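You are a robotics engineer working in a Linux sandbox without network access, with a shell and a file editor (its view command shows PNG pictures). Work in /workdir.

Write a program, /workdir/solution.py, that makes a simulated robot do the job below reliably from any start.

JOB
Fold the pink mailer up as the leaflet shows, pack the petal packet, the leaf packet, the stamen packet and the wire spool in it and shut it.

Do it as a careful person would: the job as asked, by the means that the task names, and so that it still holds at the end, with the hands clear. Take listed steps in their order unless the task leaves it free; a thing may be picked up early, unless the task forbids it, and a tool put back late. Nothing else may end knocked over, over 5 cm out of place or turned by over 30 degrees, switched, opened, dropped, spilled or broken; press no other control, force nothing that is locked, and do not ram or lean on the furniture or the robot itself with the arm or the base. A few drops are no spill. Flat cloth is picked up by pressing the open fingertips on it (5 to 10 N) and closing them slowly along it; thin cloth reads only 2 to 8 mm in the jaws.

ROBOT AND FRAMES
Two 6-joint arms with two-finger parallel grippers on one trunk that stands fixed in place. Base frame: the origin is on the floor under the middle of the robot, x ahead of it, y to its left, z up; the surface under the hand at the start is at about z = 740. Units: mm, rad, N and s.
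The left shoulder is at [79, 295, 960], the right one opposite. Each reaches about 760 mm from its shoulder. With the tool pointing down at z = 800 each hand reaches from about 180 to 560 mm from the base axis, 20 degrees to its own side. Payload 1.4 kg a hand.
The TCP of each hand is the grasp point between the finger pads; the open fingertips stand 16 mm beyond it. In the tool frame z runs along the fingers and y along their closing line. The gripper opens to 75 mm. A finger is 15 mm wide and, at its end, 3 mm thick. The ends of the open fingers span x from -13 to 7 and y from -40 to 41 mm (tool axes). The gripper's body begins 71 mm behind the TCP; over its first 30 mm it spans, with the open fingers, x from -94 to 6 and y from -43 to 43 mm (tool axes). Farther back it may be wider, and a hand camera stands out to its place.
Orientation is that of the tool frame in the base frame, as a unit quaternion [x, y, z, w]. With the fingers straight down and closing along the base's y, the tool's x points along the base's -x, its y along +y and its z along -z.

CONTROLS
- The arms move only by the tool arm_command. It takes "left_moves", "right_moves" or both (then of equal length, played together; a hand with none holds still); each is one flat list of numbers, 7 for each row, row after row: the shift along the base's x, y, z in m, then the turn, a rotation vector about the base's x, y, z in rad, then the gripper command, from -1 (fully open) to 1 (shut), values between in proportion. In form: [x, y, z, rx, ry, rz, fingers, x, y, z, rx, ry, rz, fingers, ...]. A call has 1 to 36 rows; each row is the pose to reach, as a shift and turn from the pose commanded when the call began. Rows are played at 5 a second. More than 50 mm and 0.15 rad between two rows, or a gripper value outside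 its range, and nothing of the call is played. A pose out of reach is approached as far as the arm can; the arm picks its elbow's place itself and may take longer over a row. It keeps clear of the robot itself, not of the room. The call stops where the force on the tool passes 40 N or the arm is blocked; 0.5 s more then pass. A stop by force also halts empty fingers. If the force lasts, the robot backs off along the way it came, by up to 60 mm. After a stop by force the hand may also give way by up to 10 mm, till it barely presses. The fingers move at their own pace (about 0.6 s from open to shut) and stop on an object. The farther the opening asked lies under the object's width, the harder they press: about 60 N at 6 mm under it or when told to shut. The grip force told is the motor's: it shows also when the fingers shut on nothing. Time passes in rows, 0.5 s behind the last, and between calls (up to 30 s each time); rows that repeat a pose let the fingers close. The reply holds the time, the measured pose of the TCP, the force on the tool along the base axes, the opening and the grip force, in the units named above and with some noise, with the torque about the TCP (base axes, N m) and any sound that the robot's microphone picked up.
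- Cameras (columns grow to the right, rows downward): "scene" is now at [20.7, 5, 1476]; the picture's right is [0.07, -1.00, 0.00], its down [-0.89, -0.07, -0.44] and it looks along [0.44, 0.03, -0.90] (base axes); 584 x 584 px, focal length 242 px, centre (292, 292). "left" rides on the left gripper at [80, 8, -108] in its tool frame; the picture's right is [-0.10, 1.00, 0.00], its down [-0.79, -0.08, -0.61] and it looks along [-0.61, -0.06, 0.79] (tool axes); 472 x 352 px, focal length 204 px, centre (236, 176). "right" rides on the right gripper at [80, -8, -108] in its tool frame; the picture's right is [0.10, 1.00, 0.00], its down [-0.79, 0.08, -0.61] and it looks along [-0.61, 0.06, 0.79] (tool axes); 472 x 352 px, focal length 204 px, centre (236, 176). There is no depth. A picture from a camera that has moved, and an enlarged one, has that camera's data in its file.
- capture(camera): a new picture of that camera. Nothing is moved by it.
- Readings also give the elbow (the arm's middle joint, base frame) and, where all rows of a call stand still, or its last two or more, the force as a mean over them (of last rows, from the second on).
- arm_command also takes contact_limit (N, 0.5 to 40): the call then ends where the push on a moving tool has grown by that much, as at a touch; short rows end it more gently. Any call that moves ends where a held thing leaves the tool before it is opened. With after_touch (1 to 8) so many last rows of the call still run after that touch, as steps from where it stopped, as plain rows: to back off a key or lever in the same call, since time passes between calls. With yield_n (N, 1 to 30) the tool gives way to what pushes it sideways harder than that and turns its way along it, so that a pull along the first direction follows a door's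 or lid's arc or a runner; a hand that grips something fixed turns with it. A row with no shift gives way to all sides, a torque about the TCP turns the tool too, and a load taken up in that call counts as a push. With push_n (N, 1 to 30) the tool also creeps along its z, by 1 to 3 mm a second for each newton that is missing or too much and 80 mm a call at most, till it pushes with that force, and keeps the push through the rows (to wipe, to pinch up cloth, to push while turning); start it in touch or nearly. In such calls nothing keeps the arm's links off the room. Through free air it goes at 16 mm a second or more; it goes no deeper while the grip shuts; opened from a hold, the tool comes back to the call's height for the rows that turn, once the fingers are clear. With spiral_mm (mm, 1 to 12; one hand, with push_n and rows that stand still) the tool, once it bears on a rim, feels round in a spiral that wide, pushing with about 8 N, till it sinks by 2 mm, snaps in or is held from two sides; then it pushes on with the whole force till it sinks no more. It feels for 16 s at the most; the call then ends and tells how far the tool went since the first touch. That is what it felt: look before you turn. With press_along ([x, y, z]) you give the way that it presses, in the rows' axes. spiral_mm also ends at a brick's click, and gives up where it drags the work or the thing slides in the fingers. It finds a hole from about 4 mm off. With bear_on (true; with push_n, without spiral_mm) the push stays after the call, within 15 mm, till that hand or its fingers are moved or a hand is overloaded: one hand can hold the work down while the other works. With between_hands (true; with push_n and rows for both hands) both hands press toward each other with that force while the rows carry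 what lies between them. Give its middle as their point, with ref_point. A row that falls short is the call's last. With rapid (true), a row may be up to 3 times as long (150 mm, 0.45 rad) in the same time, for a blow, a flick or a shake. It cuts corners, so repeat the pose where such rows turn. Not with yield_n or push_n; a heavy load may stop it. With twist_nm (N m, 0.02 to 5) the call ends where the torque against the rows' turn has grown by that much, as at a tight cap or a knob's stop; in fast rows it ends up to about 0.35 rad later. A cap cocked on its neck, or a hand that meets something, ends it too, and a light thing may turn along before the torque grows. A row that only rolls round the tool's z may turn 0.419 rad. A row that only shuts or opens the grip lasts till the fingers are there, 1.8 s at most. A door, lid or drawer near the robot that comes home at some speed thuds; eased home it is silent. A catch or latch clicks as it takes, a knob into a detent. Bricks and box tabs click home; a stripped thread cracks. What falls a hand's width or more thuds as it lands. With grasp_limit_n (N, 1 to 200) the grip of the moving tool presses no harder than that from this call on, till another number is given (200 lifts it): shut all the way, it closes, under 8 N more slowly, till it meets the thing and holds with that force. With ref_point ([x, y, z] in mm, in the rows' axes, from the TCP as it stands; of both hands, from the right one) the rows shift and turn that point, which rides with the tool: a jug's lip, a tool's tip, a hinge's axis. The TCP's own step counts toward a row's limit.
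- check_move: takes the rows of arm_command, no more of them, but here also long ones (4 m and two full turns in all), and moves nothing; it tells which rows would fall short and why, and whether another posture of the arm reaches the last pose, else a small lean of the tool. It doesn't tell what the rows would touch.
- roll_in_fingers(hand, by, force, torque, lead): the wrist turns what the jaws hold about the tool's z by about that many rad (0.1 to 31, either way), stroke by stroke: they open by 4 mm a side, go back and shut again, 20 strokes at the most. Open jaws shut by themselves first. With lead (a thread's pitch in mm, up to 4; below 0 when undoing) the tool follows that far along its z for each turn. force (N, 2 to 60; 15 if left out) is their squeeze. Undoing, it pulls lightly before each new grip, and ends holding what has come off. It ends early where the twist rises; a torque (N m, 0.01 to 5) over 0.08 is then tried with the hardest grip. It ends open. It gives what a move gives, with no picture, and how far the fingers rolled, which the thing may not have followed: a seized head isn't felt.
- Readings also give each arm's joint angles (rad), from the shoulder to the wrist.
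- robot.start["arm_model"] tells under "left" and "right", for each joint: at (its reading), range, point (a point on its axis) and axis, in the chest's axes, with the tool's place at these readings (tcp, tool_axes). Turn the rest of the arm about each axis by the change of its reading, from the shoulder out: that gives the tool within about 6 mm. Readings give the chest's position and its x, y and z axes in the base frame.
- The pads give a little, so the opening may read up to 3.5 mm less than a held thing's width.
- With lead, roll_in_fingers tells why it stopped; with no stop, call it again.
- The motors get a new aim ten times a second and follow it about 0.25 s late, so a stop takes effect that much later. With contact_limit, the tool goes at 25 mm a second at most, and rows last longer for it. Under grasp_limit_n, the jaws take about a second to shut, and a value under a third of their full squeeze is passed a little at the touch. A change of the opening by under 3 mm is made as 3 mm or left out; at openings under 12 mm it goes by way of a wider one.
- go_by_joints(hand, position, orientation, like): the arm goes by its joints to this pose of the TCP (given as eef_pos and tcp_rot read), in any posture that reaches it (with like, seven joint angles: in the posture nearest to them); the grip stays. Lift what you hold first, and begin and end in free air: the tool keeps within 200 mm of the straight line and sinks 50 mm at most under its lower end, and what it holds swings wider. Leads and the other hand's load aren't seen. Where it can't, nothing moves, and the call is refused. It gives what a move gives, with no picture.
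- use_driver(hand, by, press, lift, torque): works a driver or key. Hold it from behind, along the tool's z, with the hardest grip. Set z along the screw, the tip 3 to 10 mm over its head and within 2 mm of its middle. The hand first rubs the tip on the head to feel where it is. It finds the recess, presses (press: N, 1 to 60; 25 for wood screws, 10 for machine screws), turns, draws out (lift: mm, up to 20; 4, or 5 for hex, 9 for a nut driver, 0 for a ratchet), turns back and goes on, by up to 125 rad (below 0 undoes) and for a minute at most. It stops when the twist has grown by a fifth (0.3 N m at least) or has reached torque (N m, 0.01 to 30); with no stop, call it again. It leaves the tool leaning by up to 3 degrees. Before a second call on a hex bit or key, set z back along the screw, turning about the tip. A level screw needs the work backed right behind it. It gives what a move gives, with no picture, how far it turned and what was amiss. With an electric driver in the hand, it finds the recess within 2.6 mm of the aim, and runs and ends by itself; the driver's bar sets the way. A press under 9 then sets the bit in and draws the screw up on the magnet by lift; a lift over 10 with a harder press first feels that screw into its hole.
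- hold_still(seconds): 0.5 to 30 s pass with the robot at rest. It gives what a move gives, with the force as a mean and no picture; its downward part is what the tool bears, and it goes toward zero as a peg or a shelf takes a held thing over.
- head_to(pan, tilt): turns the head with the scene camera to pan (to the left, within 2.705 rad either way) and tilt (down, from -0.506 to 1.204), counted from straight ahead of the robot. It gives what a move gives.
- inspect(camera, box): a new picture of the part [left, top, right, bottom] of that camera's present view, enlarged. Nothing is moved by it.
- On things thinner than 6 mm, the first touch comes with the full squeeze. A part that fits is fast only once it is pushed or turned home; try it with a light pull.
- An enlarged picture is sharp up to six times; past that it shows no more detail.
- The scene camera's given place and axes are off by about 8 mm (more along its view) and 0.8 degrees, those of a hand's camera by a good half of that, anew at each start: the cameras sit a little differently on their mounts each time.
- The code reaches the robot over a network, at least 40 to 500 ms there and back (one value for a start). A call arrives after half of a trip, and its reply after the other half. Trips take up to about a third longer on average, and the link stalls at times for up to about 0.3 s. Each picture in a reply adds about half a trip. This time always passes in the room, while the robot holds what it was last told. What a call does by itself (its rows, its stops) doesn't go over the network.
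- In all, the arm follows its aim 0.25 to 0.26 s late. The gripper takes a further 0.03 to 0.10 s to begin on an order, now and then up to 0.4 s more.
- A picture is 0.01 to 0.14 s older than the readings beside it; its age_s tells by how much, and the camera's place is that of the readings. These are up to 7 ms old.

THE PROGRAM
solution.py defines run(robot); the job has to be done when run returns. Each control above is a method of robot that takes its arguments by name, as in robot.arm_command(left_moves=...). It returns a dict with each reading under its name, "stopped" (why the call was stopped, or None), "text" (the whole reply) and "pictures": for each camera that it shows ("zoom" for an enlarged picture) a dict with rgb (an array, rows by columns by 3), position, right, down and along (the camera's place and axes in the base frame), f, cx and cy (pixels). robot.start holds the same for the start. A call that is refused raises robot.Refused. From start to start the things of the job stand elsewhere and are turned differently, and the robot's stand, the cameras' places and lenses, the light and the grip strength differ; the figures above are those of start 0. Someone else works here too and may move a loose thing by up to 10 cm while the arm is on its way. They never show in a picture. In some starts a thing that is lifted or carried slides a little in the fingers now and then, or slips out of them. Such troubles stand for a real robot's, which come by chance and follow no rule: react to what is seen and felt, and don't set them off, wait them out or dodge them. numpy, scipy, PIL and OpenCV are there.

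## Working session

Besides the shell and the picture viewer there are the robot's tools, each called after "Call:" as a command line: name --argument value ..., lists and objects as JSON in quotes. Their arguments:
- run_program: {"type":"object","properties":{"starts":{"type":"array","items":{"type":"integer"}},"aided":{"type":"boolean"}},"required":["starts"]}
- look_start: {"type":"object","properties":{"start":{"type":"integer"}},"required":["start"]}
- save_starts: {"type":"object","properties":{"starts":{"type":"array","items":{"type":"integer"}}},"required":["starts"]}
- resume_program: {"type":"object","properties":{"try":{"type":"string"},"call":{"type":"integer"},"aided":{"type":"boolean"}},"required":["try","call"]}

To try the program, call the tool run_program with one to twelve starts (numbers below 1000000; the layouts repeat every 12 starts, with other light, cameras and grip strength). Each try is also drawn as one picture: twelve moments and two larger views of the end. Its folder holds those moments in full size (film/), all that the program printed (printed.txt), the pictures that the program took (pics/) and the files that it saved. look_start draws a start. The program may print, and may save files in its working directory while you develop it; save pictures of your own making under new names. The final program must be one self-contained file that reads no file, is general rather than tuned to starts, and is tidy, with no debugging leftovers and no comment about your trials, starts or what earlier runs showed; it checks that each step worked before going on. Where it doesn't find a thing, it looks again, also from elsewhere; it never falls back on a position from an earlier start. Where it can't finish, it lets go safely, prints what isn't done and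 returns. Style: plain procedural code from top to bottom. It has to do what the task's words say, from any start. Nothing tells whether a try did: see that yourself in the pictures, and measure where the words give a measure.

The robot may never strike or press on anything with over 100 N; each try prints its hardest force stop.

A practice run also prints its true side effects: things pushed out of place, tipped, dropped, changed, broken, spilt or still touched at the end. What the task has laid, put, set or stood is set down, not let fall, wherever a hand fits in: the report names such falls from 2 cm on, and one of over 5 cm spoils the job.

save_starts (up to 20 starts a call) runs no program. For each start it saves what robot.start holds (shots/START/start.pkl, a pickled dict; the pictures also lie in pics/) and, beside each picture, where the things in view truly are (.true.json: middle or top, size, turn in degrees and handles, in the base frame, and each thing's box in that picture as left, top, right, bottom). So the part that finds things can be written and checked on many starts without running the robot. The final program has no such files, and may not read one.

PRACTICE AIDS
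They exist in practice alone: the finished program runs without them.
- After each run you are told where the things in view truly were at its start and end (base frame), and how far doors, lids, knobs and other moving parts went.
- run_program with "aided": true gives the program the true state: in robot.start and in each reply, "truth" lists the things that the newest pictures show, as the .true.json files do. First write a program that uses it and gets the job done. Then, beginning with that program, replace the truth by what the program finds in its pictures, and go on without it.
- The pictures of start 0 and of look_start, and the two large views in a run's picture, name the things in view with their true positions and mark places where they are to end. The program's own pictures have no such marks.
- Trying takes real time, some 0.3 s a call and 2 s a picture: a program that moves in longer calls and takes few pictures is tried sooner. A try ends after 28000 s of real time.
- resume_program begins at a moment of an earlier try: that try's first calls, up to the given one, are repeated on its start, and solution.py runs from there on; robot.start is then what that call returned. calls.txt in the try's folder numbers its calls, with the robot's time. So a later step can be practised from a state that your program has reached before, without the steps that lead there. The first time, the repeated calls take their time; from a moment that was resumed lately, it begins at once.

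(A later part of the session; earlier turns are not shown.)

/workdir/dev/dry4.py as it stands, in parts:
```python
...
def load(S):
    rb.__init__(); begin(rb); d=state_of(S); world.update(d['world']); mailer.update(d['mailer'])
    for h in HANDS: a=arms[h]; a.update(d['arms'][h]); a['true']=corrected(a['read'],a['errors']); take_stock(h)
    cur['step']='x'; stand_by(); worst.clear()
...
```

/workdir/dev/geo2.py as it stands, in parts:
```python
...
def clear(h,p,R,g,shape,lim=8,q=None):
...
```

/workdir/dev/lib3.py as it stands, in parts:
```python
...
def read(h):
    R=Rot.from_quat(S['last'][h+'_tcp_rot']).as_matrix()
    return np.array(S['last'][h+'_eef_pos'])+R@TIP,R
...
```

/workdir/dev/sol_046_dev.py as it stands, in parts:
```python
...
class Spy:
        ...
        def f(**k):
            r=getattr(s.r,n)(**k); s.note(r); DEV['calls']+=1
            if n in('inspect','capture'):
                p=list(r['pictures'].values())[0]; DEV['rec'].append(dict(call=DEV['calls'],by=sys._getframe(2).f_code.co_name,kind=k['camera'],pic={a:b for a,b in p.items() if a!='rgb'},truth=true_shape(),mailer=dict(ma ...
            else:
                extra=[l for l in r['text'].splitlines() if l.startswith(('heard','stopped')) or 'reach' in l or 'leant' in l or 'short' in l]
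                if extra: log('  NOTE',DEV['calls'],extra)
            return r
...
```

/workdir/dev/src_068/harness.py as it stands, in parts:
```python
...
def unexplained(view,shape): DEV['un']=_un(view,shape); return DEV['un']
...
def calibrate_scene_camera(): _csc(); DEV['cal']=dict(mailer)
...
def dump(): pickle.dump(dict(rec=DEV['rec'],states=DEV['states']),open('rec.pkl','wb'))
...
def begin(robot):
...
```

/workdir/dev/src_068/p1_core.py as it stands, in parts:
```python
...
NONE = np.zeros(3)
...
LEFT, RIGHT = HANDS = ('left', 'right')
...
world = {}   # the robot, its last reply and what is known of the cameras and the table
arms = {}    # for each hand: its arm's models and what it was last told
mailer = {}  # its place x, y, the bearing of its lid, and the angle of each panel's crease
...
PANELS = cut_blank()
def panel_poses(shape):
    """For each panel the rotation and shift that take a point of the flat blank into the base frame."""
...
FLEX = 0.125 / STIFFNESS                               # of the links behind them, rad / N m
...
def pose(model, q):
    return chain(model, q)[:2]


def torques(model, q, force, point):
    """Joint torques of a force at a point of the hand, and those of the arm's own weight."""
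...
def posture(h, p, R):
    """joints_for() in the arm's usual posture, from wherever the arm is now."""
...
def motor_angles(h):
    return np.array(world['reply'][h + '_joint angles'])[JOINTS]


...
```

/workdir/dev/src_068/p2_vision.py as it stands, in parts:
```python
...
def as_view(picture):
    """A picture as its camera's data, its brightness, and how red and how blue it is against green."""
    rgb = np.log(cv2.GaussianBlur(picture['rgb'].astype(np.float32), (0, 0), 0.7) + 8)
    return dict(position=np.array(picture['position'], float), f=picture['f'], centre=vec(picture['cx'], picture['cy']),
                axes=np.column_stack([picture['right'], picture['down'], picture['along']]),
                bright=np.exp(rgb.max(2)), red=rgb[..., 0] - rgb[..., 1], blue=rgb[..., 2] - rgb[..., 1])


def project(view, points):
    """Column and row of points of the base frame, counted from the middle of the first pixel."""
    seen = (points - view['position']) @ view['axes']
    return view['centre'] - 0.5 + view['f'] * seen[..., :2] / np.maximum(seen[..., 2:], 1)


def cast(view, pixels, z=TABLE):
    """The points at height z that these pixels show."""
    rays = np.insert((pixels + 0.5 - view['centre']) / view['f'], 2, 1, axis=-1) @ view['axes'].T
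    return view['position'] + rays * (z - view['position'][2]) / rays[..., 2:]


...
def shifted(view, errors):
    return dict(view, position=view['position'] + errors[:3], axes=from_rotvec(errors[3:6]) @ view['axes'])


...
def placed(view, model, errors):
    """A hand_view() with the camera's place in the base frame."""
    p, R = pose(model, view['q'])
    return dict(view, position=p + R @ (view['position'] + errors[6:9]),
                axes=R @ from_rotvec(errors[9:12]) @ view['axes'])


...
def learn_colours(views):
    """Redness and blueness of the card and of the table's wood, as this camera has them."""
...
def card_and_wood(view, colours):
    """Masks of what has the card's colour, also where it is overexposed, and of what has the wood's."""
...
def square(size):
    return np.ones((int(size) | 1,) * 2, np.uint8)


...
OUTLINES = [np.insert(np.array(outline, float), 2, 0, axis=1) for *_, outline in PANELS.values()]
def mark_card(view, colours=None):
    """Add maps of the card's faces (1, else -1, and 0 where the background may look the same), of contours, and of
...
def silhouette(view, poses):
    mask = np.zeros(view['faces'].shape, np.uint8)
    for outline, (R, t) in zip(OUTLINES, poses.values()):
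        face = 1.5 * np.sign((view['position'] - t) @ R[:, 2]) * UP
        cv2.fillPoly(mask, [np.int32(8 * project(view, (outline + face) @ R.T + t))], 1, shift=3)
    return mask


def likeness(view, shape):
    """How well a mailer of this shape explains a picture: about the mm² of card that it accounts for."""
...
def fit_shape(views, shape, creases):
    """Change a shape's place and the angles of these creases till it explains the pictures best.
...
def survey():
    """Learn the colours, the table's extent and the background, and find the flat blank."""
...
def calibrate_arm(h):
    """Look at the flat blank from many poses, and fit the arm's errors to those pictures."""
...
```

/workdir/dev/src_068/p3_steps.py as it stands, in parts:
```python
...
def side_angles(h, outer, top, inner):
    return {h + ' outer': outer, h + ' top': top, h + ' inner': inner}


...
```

```bash
cd /workdir; cat > dev/sv.py <<'EOF'
# survey replay: sv.py RUN_dir... -> edge, colours, picture of table mask
import sys,json,glob,pickle,numpy as np,cv2
from PIL import Image
src=''.join(open('src/'+f).read() for f in('p1_core.py','p2_vision.py','p3_steps.py','p4_things.py','p5_main.py'))
S={}; exec(compile(src,'sol','exec'),S)
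def pic(f):
    j=json.load(open(f[:-4]+'.json')); j=j.get('camera',j)
    return dict(j,rgb=np.array(Image.open(f).convert('RGB')))
if __name__=='__main__':
  outs=[]
  for d in sys.argv[1:]:
    zs=sorted(glob.glob('runs/%s/pics/*_zoom.png'%d)); P=pic(zs[0])
    S['table_view']=lambda: S['as_view'](P)
    S['world'].clear(); S['mailer'].clear()
    _s=S['search']; S['search']=lambda v,s: {}
    S['survey'](); S['search']=_s; w=S['world']
    print(d,'edge',w['edge'],np.round(w['colours'],2).tolist())
    m=w['first view']['table']; im=P['rgb'].copy(); im2=im.copy(); im2[m<.5]=im2[m<.5]//3+np.uint8([0,0,90])
    o=np.hstack([im,im2]); outs.append(cv2.resize(o,(1200,int(1200*o.shape[0]/o.shape[1]))))
  Image.fromarray(np.vstack(outs[:4])).save('v.png')
EOF
python3 dev/sv.py 068_start200 068_start203 068_start202 068_start208
```

```text
068_start200 edge 350 [[0.17, 0.13], [0.15, -0.33]]
068_start203 edge 395 [[0.14, 0.09], [0.15, -0.42]]
068_start202 edge 210 [[0.36, 0.0], [0.3, -0.43]]
068_start208 edge 260 [[0.29, 0.04], [0.2, -0.36]]
```

View /workdir/v.png

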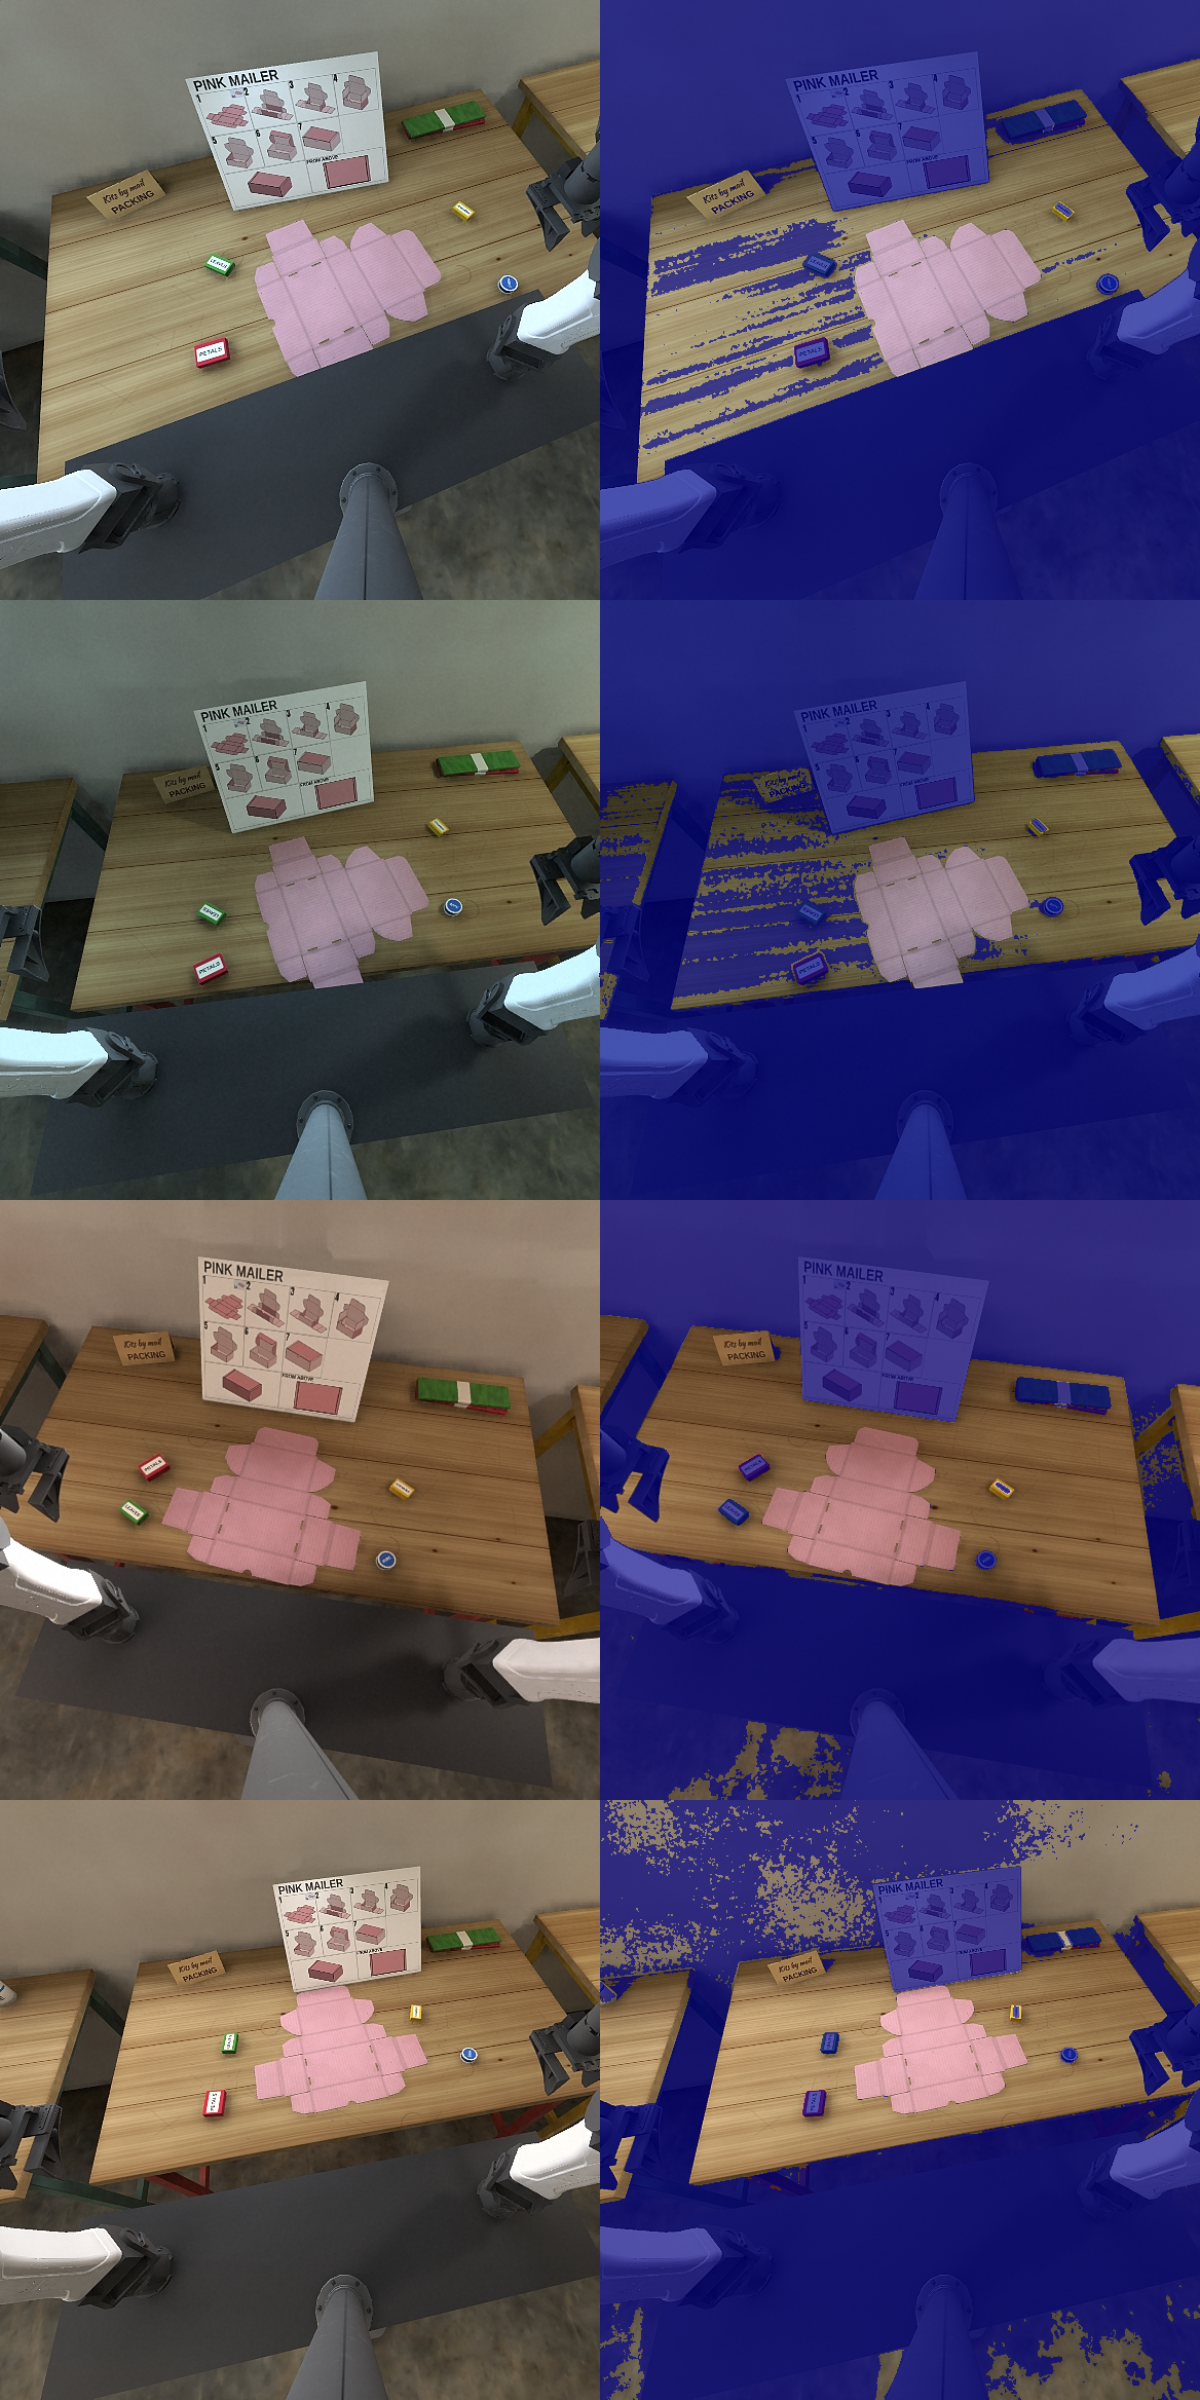

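```bash
cd /workdir; for s in 202; do echo $s; sed -n '60,200p' runs/068_start$s/calls.txt | awk '{printf "%s:%s:%s ", $1,$2,substr($4,1,3)}'; echo; done; grep -h "NOTE" runs/06[0-9]_start*/log.txt | sed 's/.*NOTE [0-9]* //' | grep -v "^\['heard" | cut -c1-260 | sed 's/[0-9]\+/N/g' | sort | uniq -c | sort -rn | head -20
```

```text
202
60:121.0:ins 61:121.7:ins 62:122.4:ins 63:123.2:ins 64:124.0:ins 65:126.6:arm 66:129.8:arm 67:130.3:cap 68:132.9:arm 69:137.3:arm 70:139.2:arm 71:143.4:arm 72:147.4:arm 73:149.8:arm 74:150.4:ins 75:153.1:arm 76:153.6:ins 77:154.4:ins 78:155.1:ins 79:155.8:ins 80:156.6:ins 81:157.4:ins 82:160.1:arm 83:163.0:arm 84:163.5:cap 85:166.1:arm 86:170.4:arm 87:172.2:arm 88:175.6:arm 89:179.9:arm 90:182.6:arm 91:183.1:ins 92:185.8:arm 93:186.4:ins 94:187.1:ins 95:187.9:ins 96:188.6:ins 97:189.3:ins 98:190.1:ins 99:192.8:arm 100:196.0:arm 101:196.5:cap 102:199.2:arm 103:203.4:arm 104:205.2:arm 105:209.2:arm 106:213.2:arm 107:215.6:arm 108:216.0:ins 109:218.8:arm 110:219.3:ins 111:220.1:ins 112:220.8:ins 113:221.6:ins 114:222.4:ins 115:223.1:ins 116:225.8:arm 117:228.2:arm 118:228.8:cap 119:231.6:arm 120:236.0:arm 121:238.0:arm 122:242.4:arm 123:246.6:arm 124:249.4:arm 125:249.9:ins 126:252.8:arm 127:253.2:ins 128:254.0:ins 129:254.7:ins 130:255.5:ins 131:256.3:ins 132:257.0:ins 133:259.6:arm 134:264.3:arm 135:269.6:arm 136:272.0:arm 137:275.7:arm 138:276.2:ins 139:278.8:arm 140:279.4:ins 141:280.1:ins 142:280.8:ins 143:281.6:ins 144:282.4:ins 145:283.1:ins 146:285.9:arm 147:289.7:arm 148:291.0:go_ 149:292.2:go_ 150:294.0:arm 151:296.6:arm 152:298.3:arm 153:300.9:arm 154:302.1:go_ 155:303.3:go_ 156:305.2:arm 157:308.6:arm 158:310.4:arm 159:313.9:arm 160:315.1:arm 161:315.6:ins 162:318.1:arm 163:318.7:ins 164:319.4:ins 165:320.2:ins 166:320.9:ins 167:321.7:ins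 168:322.4:ins 169:325.2:arm 170:329.1:arm 171:330.4:go_ 172:331.6:go_ 173:333.4:arm 174:336.1:arm 175:337.9:arm 176:340.6:arm 177:341.8:go_ 178:343.0:go_ 179:344.8:arm 180:348.3:arm 181:350.1:arm 182:353.5:arm 183:354.7:arm 184:355.2:ins 185:357.8:arm 186:358.3:ins 187:359.0:ins 188:359.7:ins 189:360.5:ins 190:361.2:ins 191:361.9:ins 192:364.6:arm 193:368.4:arm 194:369.7:go_ 195:370.9:go_ 196:372.8:arm 197:375.4:arm 198:377.2:arm 199:379.8:arm 200:381.0:go_ 
     13 ['stopped in row N (right hand): the held thing left the tool; the commanded pose is now the measured one']
      6 ['stopped in row N (left hand): the held thing left the tool; the commanded pose is now the measured one']
      6 ['stopped in row N (left hand): the arm was blocked; the commanded pose is now the measured one']
      5 ['stopped in row N (right hand): the force on the tool passed its limit at N N (the readings are from after the stop); the commanded pose is now the measured one']
      4 ['stopped in row N (left hand): the arm was blocked (hand on something outside); the commanded pose is now the measured one']
      2 ['the right forearm leant on something, up to N N']
      2 ['stopped in row N (left hand): the force on the tool passed its limit at N N (the readings are from after the stop); the commanded pose is now the measured one']
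      2 ["right hand out of reach, approached as far as the arm can: row N (row N: the arm would meet the robot's body; short by N.N mm and N.N rad)"]
```

View /workdir/runs/068_start202/film.png

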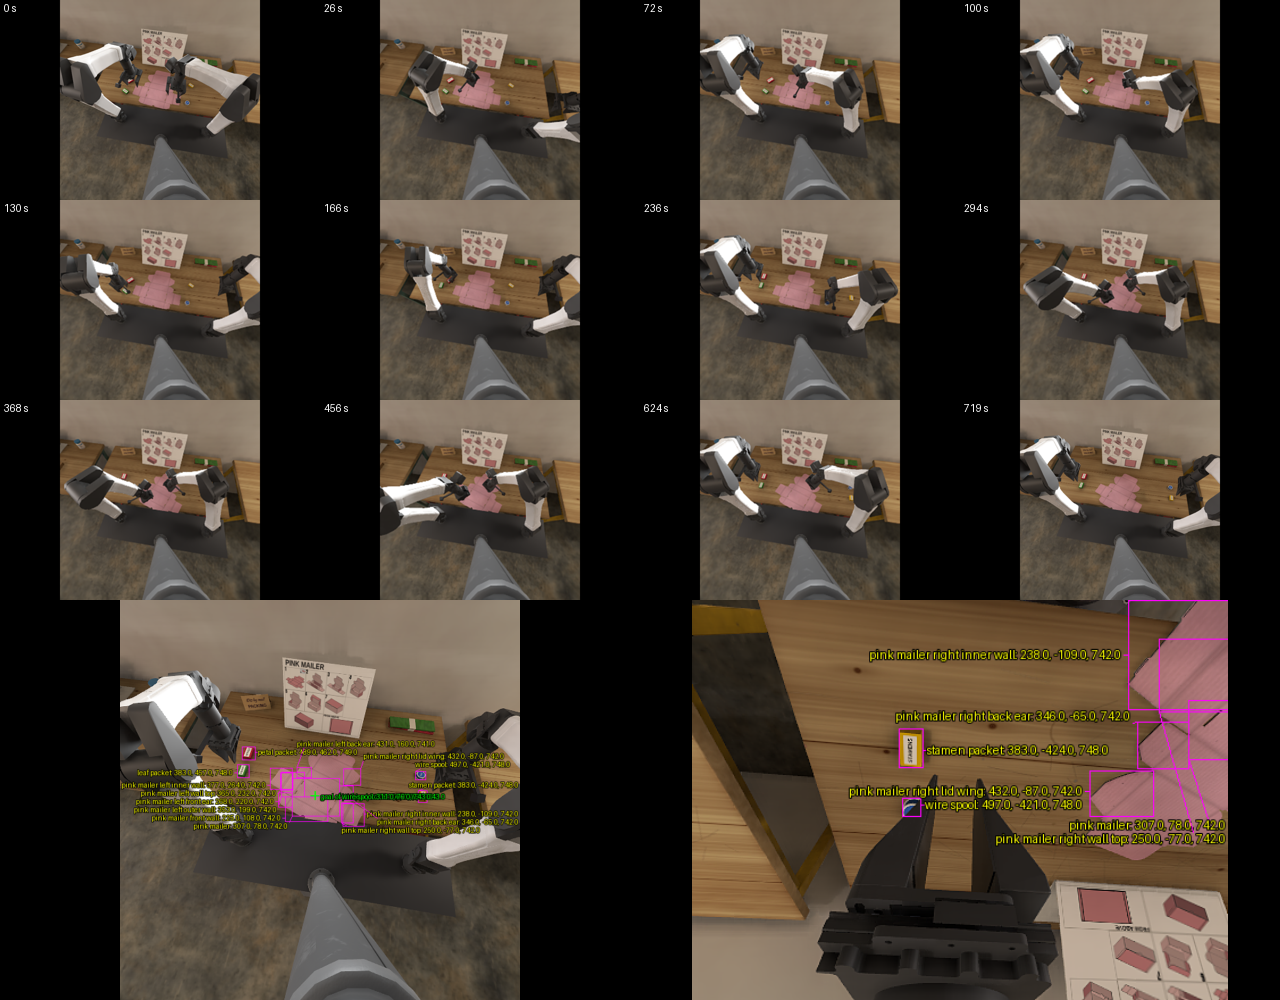

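```bash
cd /workdir; cat dev/mont.py; ls runs/068_start201/pics/*.png | sed 's/.*\///;s/.png//' | tail -62 | tr '\n' ' '; echo; sed -n '385,500p' runs/068_start201/calls.txt | awk '{printf "%s:%d:%s ", $1,$2,substr($4,1,3)}'
```

```text
import sys,glob,os
from PIL import Image,ImageDraw
# mont.py RUN cols size [ids or pattern...]
run=sys.argv[1]
d=sorted(glob.glob('/workdir/runs/*'))[-1] if run=='last' else glob.glob(f'/workdir/runs/{run}*')[0]
cols=int(sys.argv[2]); sz=int(sys.argv[3])
fs=[f for f in sorted(glob.glob(d+'/pics/*.png')) if not os.path.basename(f).startswith('000')]
a=sys.argv[4:]
if a:
    if ':' in a[0]:
        i,j=a[0].split(':'); fs=fs[int(i) if i else None:int(j) if j else None]
    else: fs=[f for f in fs if any((x.isdigit() and int(os.path.basename(f).split('_')[0])==int(x)) or (not x.isdigit() and x in f) for x in a)]
rows=(len(fs)+cols-1)//cols
W=Image.new('RGB',(cols*sz,rows*sz))
for i,f in enumerate(fs):
    m=Image.open(f).convert('RGB'); k=sz/max(m.size); m=m.resize((int(m.size[0]*k),int(m.size[1]*k)),Image.LANCZOS)
    ImageDraw.Draw(m).text((3,3),os.path.basename(f)[:-4],fill=(255,255,0))
    W.paste(m,((i%cols)*sz,(i//cols)*sz))
W.save('/workdir/v.png'); print(d,len(fs))
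167_zoom 168_zoom 169_zoom 184_zoom 194_zoom 211_zoom 225_zoom 248_zoom 271_zoom 285_zoom 300_zoom 327_zoom 341_zoom 372_zoom 374_zoom 375_zoom 376_zoom 377_zoom 378_zoom 381_left 389_zoom 391_zoom 392_zoom 393_zoom 394_zoom 397_left 405_zoom 407_zoom 408_zoom 410_zoom 413_right 421_zoom 423_zoom 424_zoom 427_right 436_zoom 452_zoom 454_left 468_zoom 470_left 485_zoom 486_zoom 488_zoom 490_left 505_zoom 506_zoom 507_zoom 509_left 525_zoom 527_left 544_zoom 546_left 562_zoom 565_left 581_zoom 583_left 600_zoom 602_left 618_zoom 621_left 637_zoom 639_left 
385:1048:arm 386:1053:arm 387:1058:arm 388:1065:arm 389:1071:hol 390:1074:arm 391:1077:arm 392:1078:arm 393:1080:arm 394:1084:arm 395:1090:arm 396:1090:ins 397:1098:arm 398:1098:cap 399:1105:arm 400:1111:arm 401:1116:arm 402:1121:arm 403:1123:arm 404:1126:arm 405:1133:arm 406:1137:arm 407:1139:arm 408:1145:hol 409:1148:arm 410:1154:arm 411:1154:ins 412:1161:arm 413:1162:cap 414:1169:arm 415:1175:arm 416:1179:arm 417:1180:go_ 418:1181:go_ 419:1183:arm 420:1185:arm 421:1186:go_ 422:1188:go_ 423:1189:arm 424:1190:arm 425:1192:arm 426:1196:arm 427:1197:arm 428:1198:ins 429:1199:ins 430:1200:ins 431:1208:arm 432:1208:cap 433:1216:arm 434:1221:arm 435:1225:arm 436:1226:go_ 437:1227:go_ 438:1229:arm 439:1232:arm 440:1233:go_ 441:1234:go_ 442:1235:arm 443:1236:arm 444:1238:arm 445:1243:arm 446:1244:arm 447:1244:ins 448:1246:ins 449:1247:ins 450:1255:arm 451:1255:cap 452:1264:arm 453:1270:arm 454:1274:arm 455:1275:go_ 456:1276:go_ 457:1278:arm 458:1280:arm 459:1281:go_ 460:1283:go_ 461:1284:arm 462:1285:arm 463:1287:arm 464:1291:arm 465:1292:arm 466:1293:ins 467:1301:arm 468:1301:cap 469:1310:arm 470:1316:arm 471:1317:go_ 472:1318:go_ 473:1320:arm 474:1322:arm 475:1324:arm 476:1327:arm 477:1328:go_ 478:1329:go_ 479:1331:arm 480:1336:arm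 481:1337:arm 482:1343:arm 483:1344:arm 484:1345:ins 485:1353:arm 486:1353:cap 487:1362:arm 488:1368:arm 489:1369:go_ 490:1370:go_ 491:1372:arm 492:1374:arm 493:1376:arm 494:1378:arm 495:1379:go_ 496:1381:go_ 497:1383:arm 498:1388:arm 499:1389:arm 500:1395:arm 
```

```bash
cd /workdir; python3 dev/mont.py 068_start201 4 330 436 452 454 468 470 485 486 488 505 507 525 544
```

```text
/workdir/runs/068_start201 12
```

View /workdir/v.png

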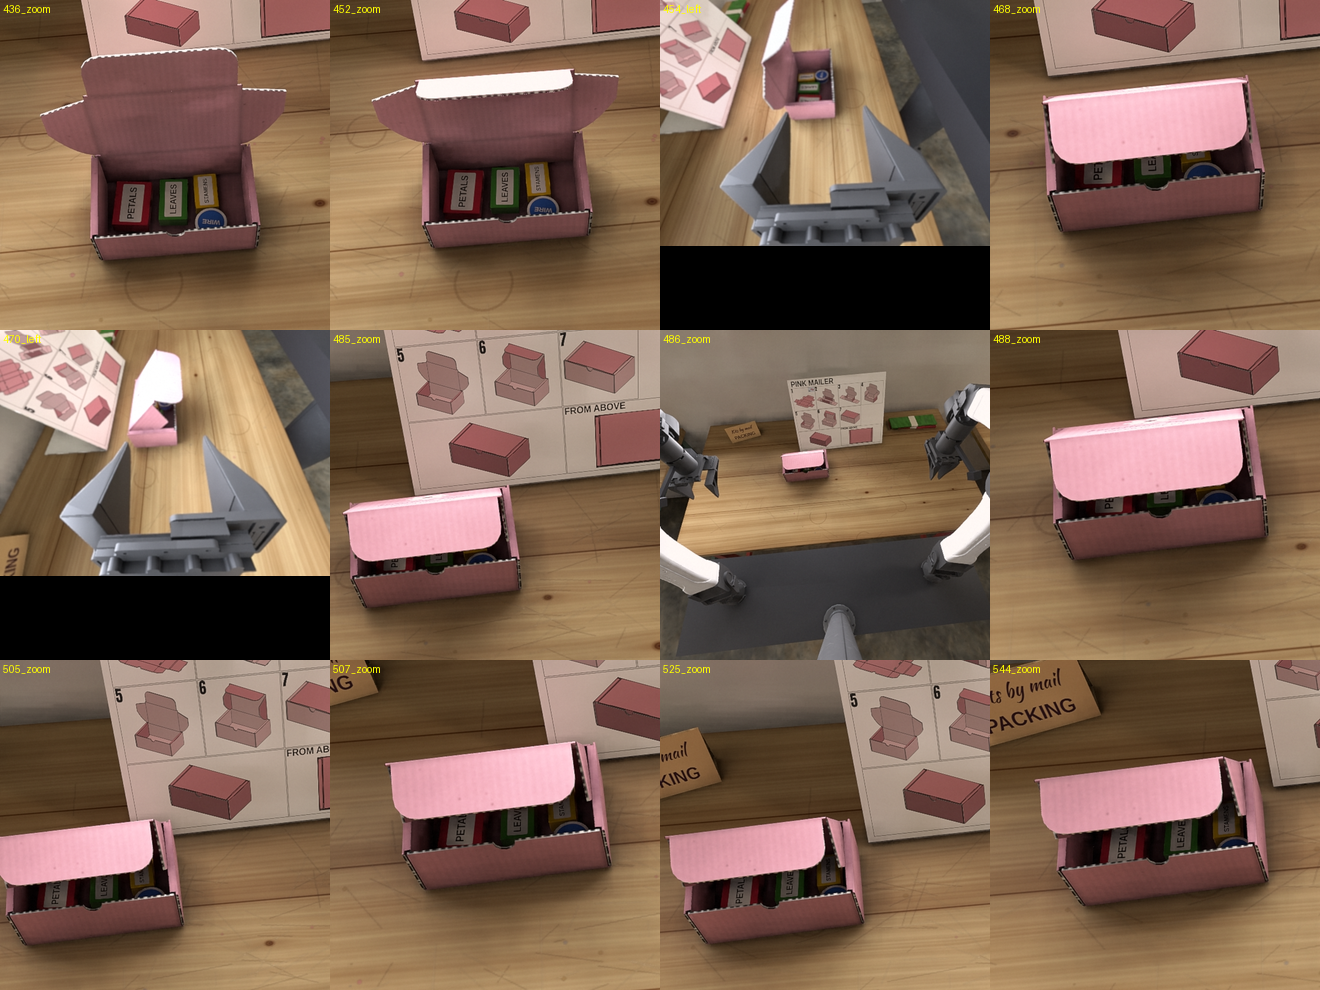

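```bash
cd /workdir; cat > dev/rp.py <<'EOF'
# offline replay of the vision of any run (needs shots/START/start.pkl or an arm model)
import sys,json,glob,pickle,os,time
for f in ('p1_core','p2_vision','p3_steps','p4_things','p5_main'): exec(compile(open('/workdir/src/%s.py'%f).read(),f,'exec'))
np.set_printoptions(precision=1,suppress=True,linewidth=220)
def load(f):
    p=json.load(open(f+'.json')); p['rgb']=cv2.imread(f+'.png')[...,::-1].copy(); return p
class Fake:
    Refused=RuntimeError
def files(run,kind): return [f[:-4] for f in sorted(glob.glob('/workdir/runs/%s/pics/*_%s.png'%(run,kind)),key=lambda f:int(f.split('/')[-1].split('_')[0])) if not f.split('/')[-1].startswith('000')]
R_={}
def hview(h,f):
    v=as_view(load(f)); t,A=R_[h]; R=v['axes']@A.T; R=Rotation.from_matrix(R).as_matrix(); p=v['position']-R@t
    arms[h]['true'],keep=arms[h]['read'],arms[h]['true']; q=posture(h,p,R)[0]; arms[h]['true']=keep
    w=torques(arms[h]['read'],q,NONE,NONE)[1]
    return dict(v,position=t,axes=A,q=q+FLEX*w)
def zview(f): return shifted(as_view(load(f)),world['scene errors'])
def setup(run,hands=HANDS):
    global table_view,mailer_view,hand_view,move,stand_by
    s=int(run.split('start')[1]); r=Fake(); r.start=pickle.load(open('/workdir/shots/%d/start.pkl'%s,'rb')); world.clear(); mailer.clear(); begin(r)
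    for h in HANDS:
        v=as_view(r.start['pictures'][h]); p,R=pose(arms[h]['read'],motor_angles(h)); R_[h]=((v['position']-p)@R,R.T@v['axes'])
    Z=files(run,'zoom'); table_view=lambda: zview(Z[0]); mailer_view=lambda: zview(Z[1]); move=stand_by=lambda *a,**k: None
    survey(); calibrate_scene_camera()
    for h in hands:
        it=iter(files(run,h)); hand_view=lambda h: hview(h,next(it)); calibrate_arm(h)
def draw(view,shape,f,size=420):
    im=load(f)['rgb']; k=size/max(im.shape[:2]); im=cv2.resize(im,None,fx=k,fy=k)
    for o,(R,t) in zip(OUTLINES,panel_poses(shape).values()): cv2.polylines(im,[np.int32(8*k*project(view,o@R.T+t))],True,(0,255,0),1,cv2.LINE_AA,3)
    fa=cv2.resize(np.uint8(127+127*view['faces']),im.shape[1::-1]); out=np.zeros((size,2*size,3),np.uint8); out[:im.shape[0],:im.shape[1]]=im; out[:im.shape[0],size:size+im.shape[1]]=fa[...,None]; return out
def closed(x,y,b,**k):
    s=dict(x=x,y=y,bearing=b,front=90,back=90,lid=45,tuck=66)
    for h in HANDS: s.update({h+' front ear':90,h+' back ear':90,h+' wing':88,**side_angles(h,90,81,99)})
    return {**s,**k}
def sh(s,keys=('x','y','bearing','lid','tuck','left wing','right wing')): return ' '.join('%s=%.0f'%(k,s[k]) for k in keys)
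EOF
cat > dev/x201.py <<'EOF'
exec(open('dev/rp.py').read())
run='068_start201'; setup(run); P='/workdir/runs/%s/pics/'%run
print(world['scene errors'],world['colours'],arms[LEFT]['colours'],arms[LEFT]['errors'][12:15],arms[RIGHT]['errors'][12:15])
creases=['lid','tuck','left wing','right wing']; outs=[]
for z,l,exp in ((452,454,closed(420,0,0,lid=-6,**{'left wing':0,'right wing':-10})),(468,470,closed(535,0,0))):
    mailer.update(exp); v=mark_card(zview(P+'%d_zoom'%z)); s=fit_shape([v],dict(exp),creases); print(sh(s),unexplained(v,s))
    sv=mark_card(placed(hview(LEFT,P+'%d_left'%l),arms[LEFT]['true'],arms[LEFT]['errors']),arms[LEFT]['colours'])
    s=fit_shape([v,sv],{**s,**{n:exp[n] for n in creases}},creases); print(sh(s),likeness(v,s),likeness(sv,s))
    outs.append(np.hstack([draw(v,s,P+'%d_zoom'%z),draw(sv,s,P+'%d_left'%l)]))
cv2.imwrite('v.png',np.vstack(outs)[...,::-1])
EOF
time python3 dev/x201.py
```

```text
[ -5.5  -0.  -22.7  -0.   -0.   -0. ] (array([0.2, 0. ]), array([ 0.2, -0.3])) (array([0.1, 0.1]), array([ 0.2, -0.3])) [-25.5 -11.3 -11.1] [-17.6  -6.9  -8. ]
x=423 y=0 bearing=-1 lid=-1 tuck=62 left wing=1 right wing=-12 0.0001996232111888263
x=423 y=0 bearing=-1 lid=-2 tuck=62 left wing=-2 right wing=-12 36318.43013549599 28213.13439817933
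x=534 y=2 bearing=2 lid=45 tuck=-6 left wing=88 right wing=90 4.9731450169065994e-05
x=538 y=2 bearing=-0 lid=-44 tuck=9 left wing=-42 right wing=16 12870.301895137745 43580.41206106577
real	0m12.220s
user	0m16.495s
sys	0m0.183s
```

View /workdir/v.png

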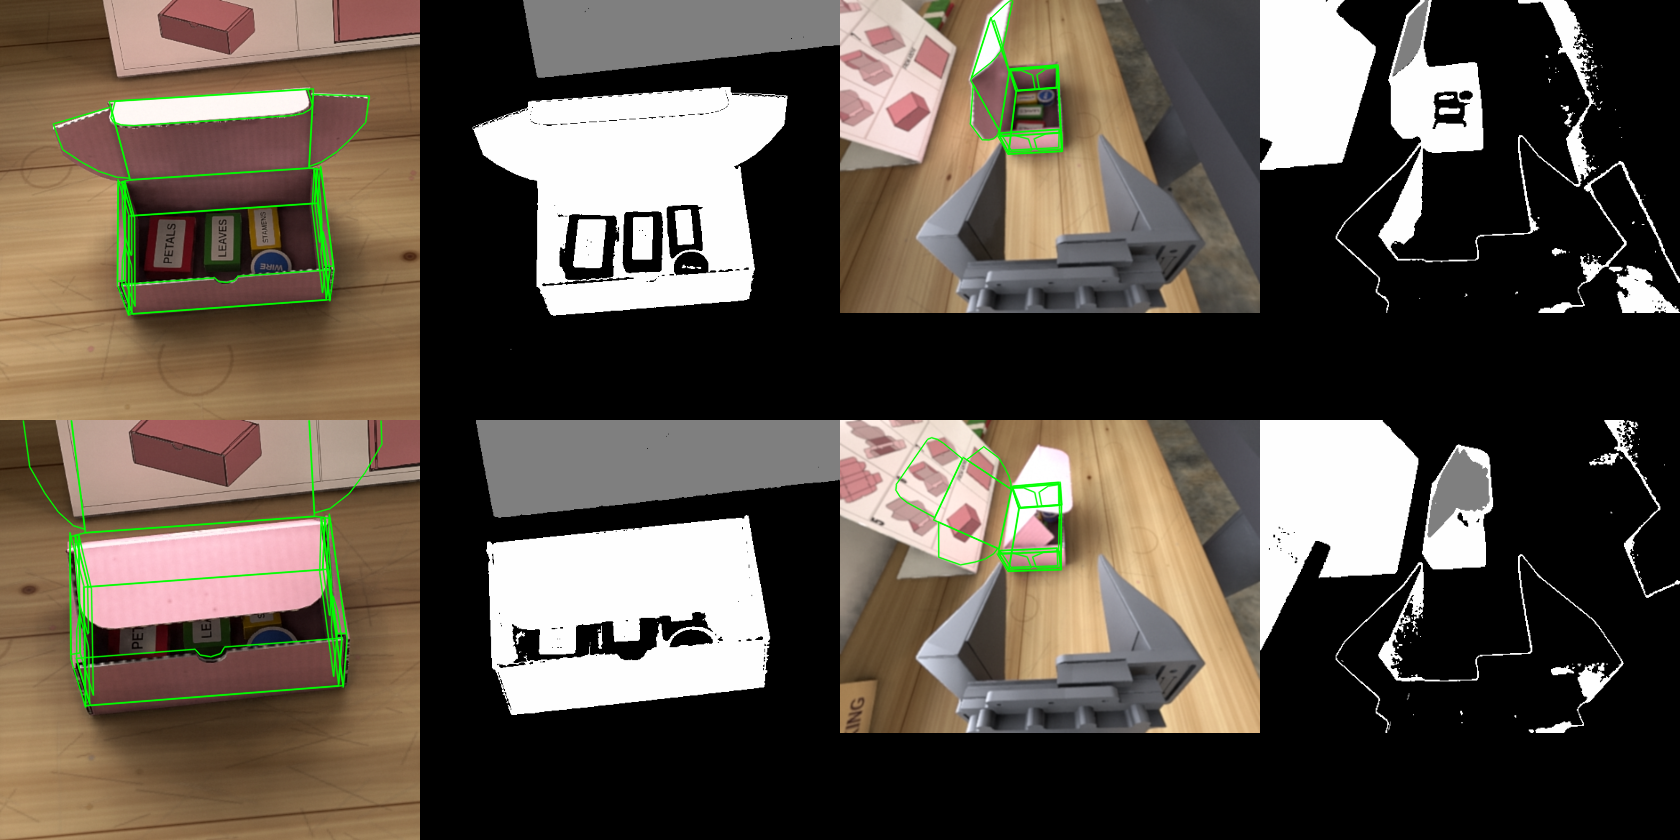

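Call:
save_starts --starts '[5000,5001,5002,5003,5004,5005,5006,5007,5008,5009,5010,5011,5012,5013,5014,5015,5016,5017,5018,5019]'

```text
shots/5000: start.pkl, pics/000_scene.true.json, pics/000_right.true.json, pics/000_left.true.json
shots/5001: start.pkl, pics/000_scene.true.json, pics/000_right.true.json, pics/000_left.true.json
shots/5002: start.pkl, pics/000_scene.true.json, pics/000_right.true.json, pics/000_left.true.json
shots/5003: start.pkl, pics/000_scene.true.json, pics/000_right.true.json, pics/000_left.true.json
shots/5004: start.pkl, pics/000_scene.true.json, pics/000_right.true.json, pics/000_left.true.json
shots/5005: start.pkl, pics/000_scene.true.json, pics/000_right.true.json, pics/000_left.true.json
shots/5006: start.pkl, pics/000_scene.true.json, pics/000_right.true.json, pics/000_left.true.json
shots/5007: start.pkl, pics/000_scene.true.json, pics/000_right.true.json, pics/000_left.true.json
shots/5008: start.pkl, pics/000_scene.true.json, pics/000_right.true.json, pics/000_left.true.json
shots/5009: start.pkl, pics/000_scene.true.json, pics/000_right.true.json, pics/000_left.true.json
shots/5010: start.pkl, pics/000_scene.true.json, pics/000_right.true.json, pics/000_left.true.json
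shots/5011: start.pkl, pics/000_scene.true.json, pics/000_right.true.json, pics/000_left.true.json
shots/5012: start.pkl, pics/000_scene.true.json, pics/000_right.true.json, pics/000_left.true.json
shots/5013: start.pkl, pics/000_scene.true.json, pics/000_right.true.json, pics/000_left.true.json
shots/5014: start.pkl, pics/000_scene.true.json, pics/000_right.true.json, pics/000_left.true.json
shots/5015: start.pkl, pics/000_scene.true.json, pics/000_right.true.json, pics/000_left.true.json
shots/5016: start.pkl, pics/000_scene.true.json, pics/000_right.true.json, pics/000_left.true.json
shots/5017: start.pkl, pics/000_scene.true.json, pics/000_right.true.json, pics/000_left.true.json
shots/5018: start.pkl, pics/000_scene.true.json, pics/000_right.true.json, pics/000_left.true.json
shots/5019: start.pkl, pics/000_scene.true.json, pics/000_right.true.json, pics/000_left.true.json
```

Call:
save_starts --starts '[700000,700001,700002,700003,700004,700005,700006,700007,700008,700009,700010,700011,700012,700013,700014,700015,700016,700017,700018,700019]'

```text
shots/700000: start.pkl, pics/000_scene.true.json, pics/000_right.true.json, pics/000_left.true.json
shots/700001: start.pkl, pics/000_scene.true.json, pics/000_right.true.json, pics/000_left.true.json
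shots/700002: start.pkl, pics/000_scene.true.json, pics/000_right.true.json, pics/000_left.true.json
shots/700003: start.pkl, pics/000_scene.true.json, pics/000_right.true.json, pics/000_left.true.json
shots/700004: start.pkl, pics/000_scene.true.json, pics/000_right.true.json, pics/000_left.true.json
shots/700005: start.pkl, pics/000_scene.true.json, pics/000_right.true.json, pics/000_left.true.json
shots/700006: start.pkl, pics/000_scene.true.json, pics/000_right.true.json, pics/000_left.true.json
shots/700007: start.pkl, pics/000_scene.true.json, pics/000_right.true.json, pics/000_left.true.json
shots/700008: start.pkl, pics/000_scene.true.json, pics/000_right.true.json, pics/000_left.true.json
shots/700009: start.pkl, pics/000_scene.true.json, pics/000_right.true.json, pics/000_left.true.json
shots/700010: start.pkl, pics/000_scene.true.json, pics/000_right.true.json, pics/000_left.true.json
shots/700011: start.pkl, pics/000_scene.true.json, pics/000_right.true.json, pics/000_left.true.json
shots/700012: start.pkl, pics/000_scene.true.json, pics/000_right.true.json, pics/000_left.true.json
shots/700013: start.pkl, pics/000_scene.true.json, pics/000_right.true.json, pics/000_left.true.json
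shots/700014: start.pkl, pics/000_scene.true.json, pics/000_right.true.json, pics/000_left.true.json
shots/700015: start.pkl, pics/000_scene.true.json, pics/000_right.true.json, pics/000_left.true.json
shots/700016: start.pkl, pics/000_scene.true.json, pics/000_right.true.json, pics/000_left.true.json
shots/700017: start.pkl, pics/000_scene.true.json, pics/000_right.true.json, pics/000_left.true.json
shots/700018: start.pkl, pics/000_scene.true.json, pics/000_right.true.json, pics/000_left.true.json
shots/700019: start.pkl, pics/000_scene.true.json, pics/000_right.true.json, pics/000_left.true.json
```

Call:
save_starts --starts '[204,205,206,207,209,210,211,90000,90001,90002,90003,90004,90005,90006,90007,90008,90009,90010,90011,90012]'

```text
shots/204: start.pkl, pics/000_scene.true.json, pics/000_right.true.json, pics/000_left.true.json
shots/205: start.pkl, pics/000_scene.true.json, pics/000_right.true.json, pics/000_left.true.json
shots/206: start.pkl, pics/000_scene.true.json, pics/000_right.true.json, pics/000_left.true.json
shots/207: start.pkl, pics/000_scene.true.json, pics/000_right.true.json, pics/000_left.true.json
shots/209: start.pkl, pics/000_scene.true.json, pics/000_right.true.json, pics/000_left.true.json
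shots/210: start.pkl, pics/000_scene.true.json, pics/000_right.true.json, pics/000_left.true.json
shots/211: start.pkl, pics/000_scene.true.json, pics/000_right.true.json, pics/000_left.true.json
shots/90000: start.pkl, pics/000_scene.true.json, pics/000_right.true.json, pics/000_left.true.json
shots/90001: start.pkl, pics/000_scene.true.json, pics/000_right.true.json, pics/000_left.true.json
shots/90002: start.pkl, pics/000_scene.true.json, pics/000_right.true.json, pics/000_left.true.json
shots/90003: start.pkl, pics/000_scene.true.json, pics/000_right.true.json, pics/000_left.true.json
shots/90004: start.pkl, pics/000_scene.true.json, pics/000_right.true.json, pics/000_left.true.json
shots/90005: start.pkl, pics/000_scene.true.json, pics/000_right.true.json, pics/000_left.true.json
shots/90006: start.pkl, pics/000_scene.true.json, pics/000_right.true.json, pics/000_left.true.json
shots/90007: start.pkl, pics/000_scene.true.json, pics/000_right.true.json, pics/000_left.true.json
shots/90008: start.pkl, pics/000_scene.true.json, pics/000_right.true.json, pics/000_left.true.json
shots/90009: start.pkl, pics/000_scene.true.json, pics/000_right.true.json, pics/000_left.true.json
shots/90010: start.pkl, pics/000_scene.true.json, pics/000_right.true.json, pics/000_left.true.json
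shots/90011: start.pkl, pics/000_scene.true.json, pics/000_right.true.json, pics/000_left.true.json
shots/90012: start.pkl, pics/000_scene.true.json, pics/000_right.true.json, pics/000_left.true.json
```

```bash
cd /workdir
cat > dev/col.py <<'EOF'
exec(open('dev/rp.py').read())
from multiprocessing import Pool
EDGE={}
def one(d):
    n=int(os.path.basename(d)); s=pickle.load(open(d+'/start.pkl','rb')); T={x['name']:x for x in json.load(open(d+'/pics/000_scene.true.json'))}
    if 'pink mailer' not in T: return []
    m=T['pink mailer']; shape=dict({k:0 for k in PANELS if k!='floor'},x=m['centre'][0],y=m['centre'][1],bearing=m['yaw']+90); out=[]
    for cam in('scene','left','right'):
        v=as_view(s['pictures'][cam]); v['faces']=v['red']; sil=silhouette(v,panel_poses(shape)); k=9 if cam=='scene' else 31
        inner=cv2.erode(sil,square(k))>0; x,y,_=cast(v,np.indices(v['red'].shape)[::-1].T).T
        tab=(x>320)&(x<620)&(abs(y)<480)&(cv2.dilate(sil,square(k))==0)
        if inner.sum()<300 or tab.sum()<500: continue
        # drop the arms: neutral things
        b=v['blue'][tab]; wb=np.percentile(b,25); w=tab&(abs(v['blue']-wb)<.15)&(v['bright']>45)
        r=v['red'][inner]; c=inner&(v['red']>np.percentile(r,75)-.08)&(v['blue']>wb+.15)
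        if c.sum()<200 or w.sum()<300: continue
        L=learn_colours([v]); P,W=card_and_wood(v,L)
        out.append((n,cam,np.median(v['red'][c]),np.median(v['blue'][c]),np.median(v['bright'][c]),np.median(v['red'][w]),np.median(v['blue'][w]),np.percentile(v['red'][w],3),np.median(v['bright'][w]),*L[0],*L[1],P[c].mean(),W[w].mean()))
    return out
if __name__=='__main__':
    R=sum(Pool(4).map(one,glob.glob('shots/*')),[]); pickle.dump(R,open('dev/col.pkl','wb'))
    for cam in('scene','left','right'):
        A=np.array([r[2:] for r in R if r[1]==cam]); print(cam,len(A),'card r b br | wood r b r3 br | learnt card, wood | shares')
        for q in(0,5,50,95,100): print(' ',q,' '.join('%6.2f'%x for x in np.nanpercentile(A,q,axis=0)))
    for r in sorted(R,key=lambda r:min(r[-2:]))[:24]: print(r[0],r[1],' '.join('%6.2f'%x for x in r[2:]))
EOF
nproc; time python3 dev/col.py 2>&1 | grep -v Warn
```

```text
2
multiprocessing.pool.RemoteTraceback: 
"""
Traceback (most recent call last):
  File "/workdir/dev/col.py", line 5, in one
    n=int(os.path.basename(d)); s=pickle.load(open(d+'/start.pkl','rb')); T={x['name']:x for x in json.load(open(d+'/pics/000_scene.true.json'))}
                                                                             ~^^^^^^^^
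TypeError: string indices must be integers, not 'str'
"""

The above exception was the direct cause of the following exception:

Traceback (most recent call last):
  File "/workdir/dev/col.py", line 21, in <module>
    R=sum(Pool(4).map(one,glob.glob('shots/*')),[]); pickle.dump(R,open('dev/col.pkl','wb'))
          ~~~~~~~~~~~^^^^^^^^^^^^^^^^^^^^^^^^^^
TypeError: string indices must be integers, not 'str'
real	0m0.734s
user	0m0.689s
sys	0m0.134s
```

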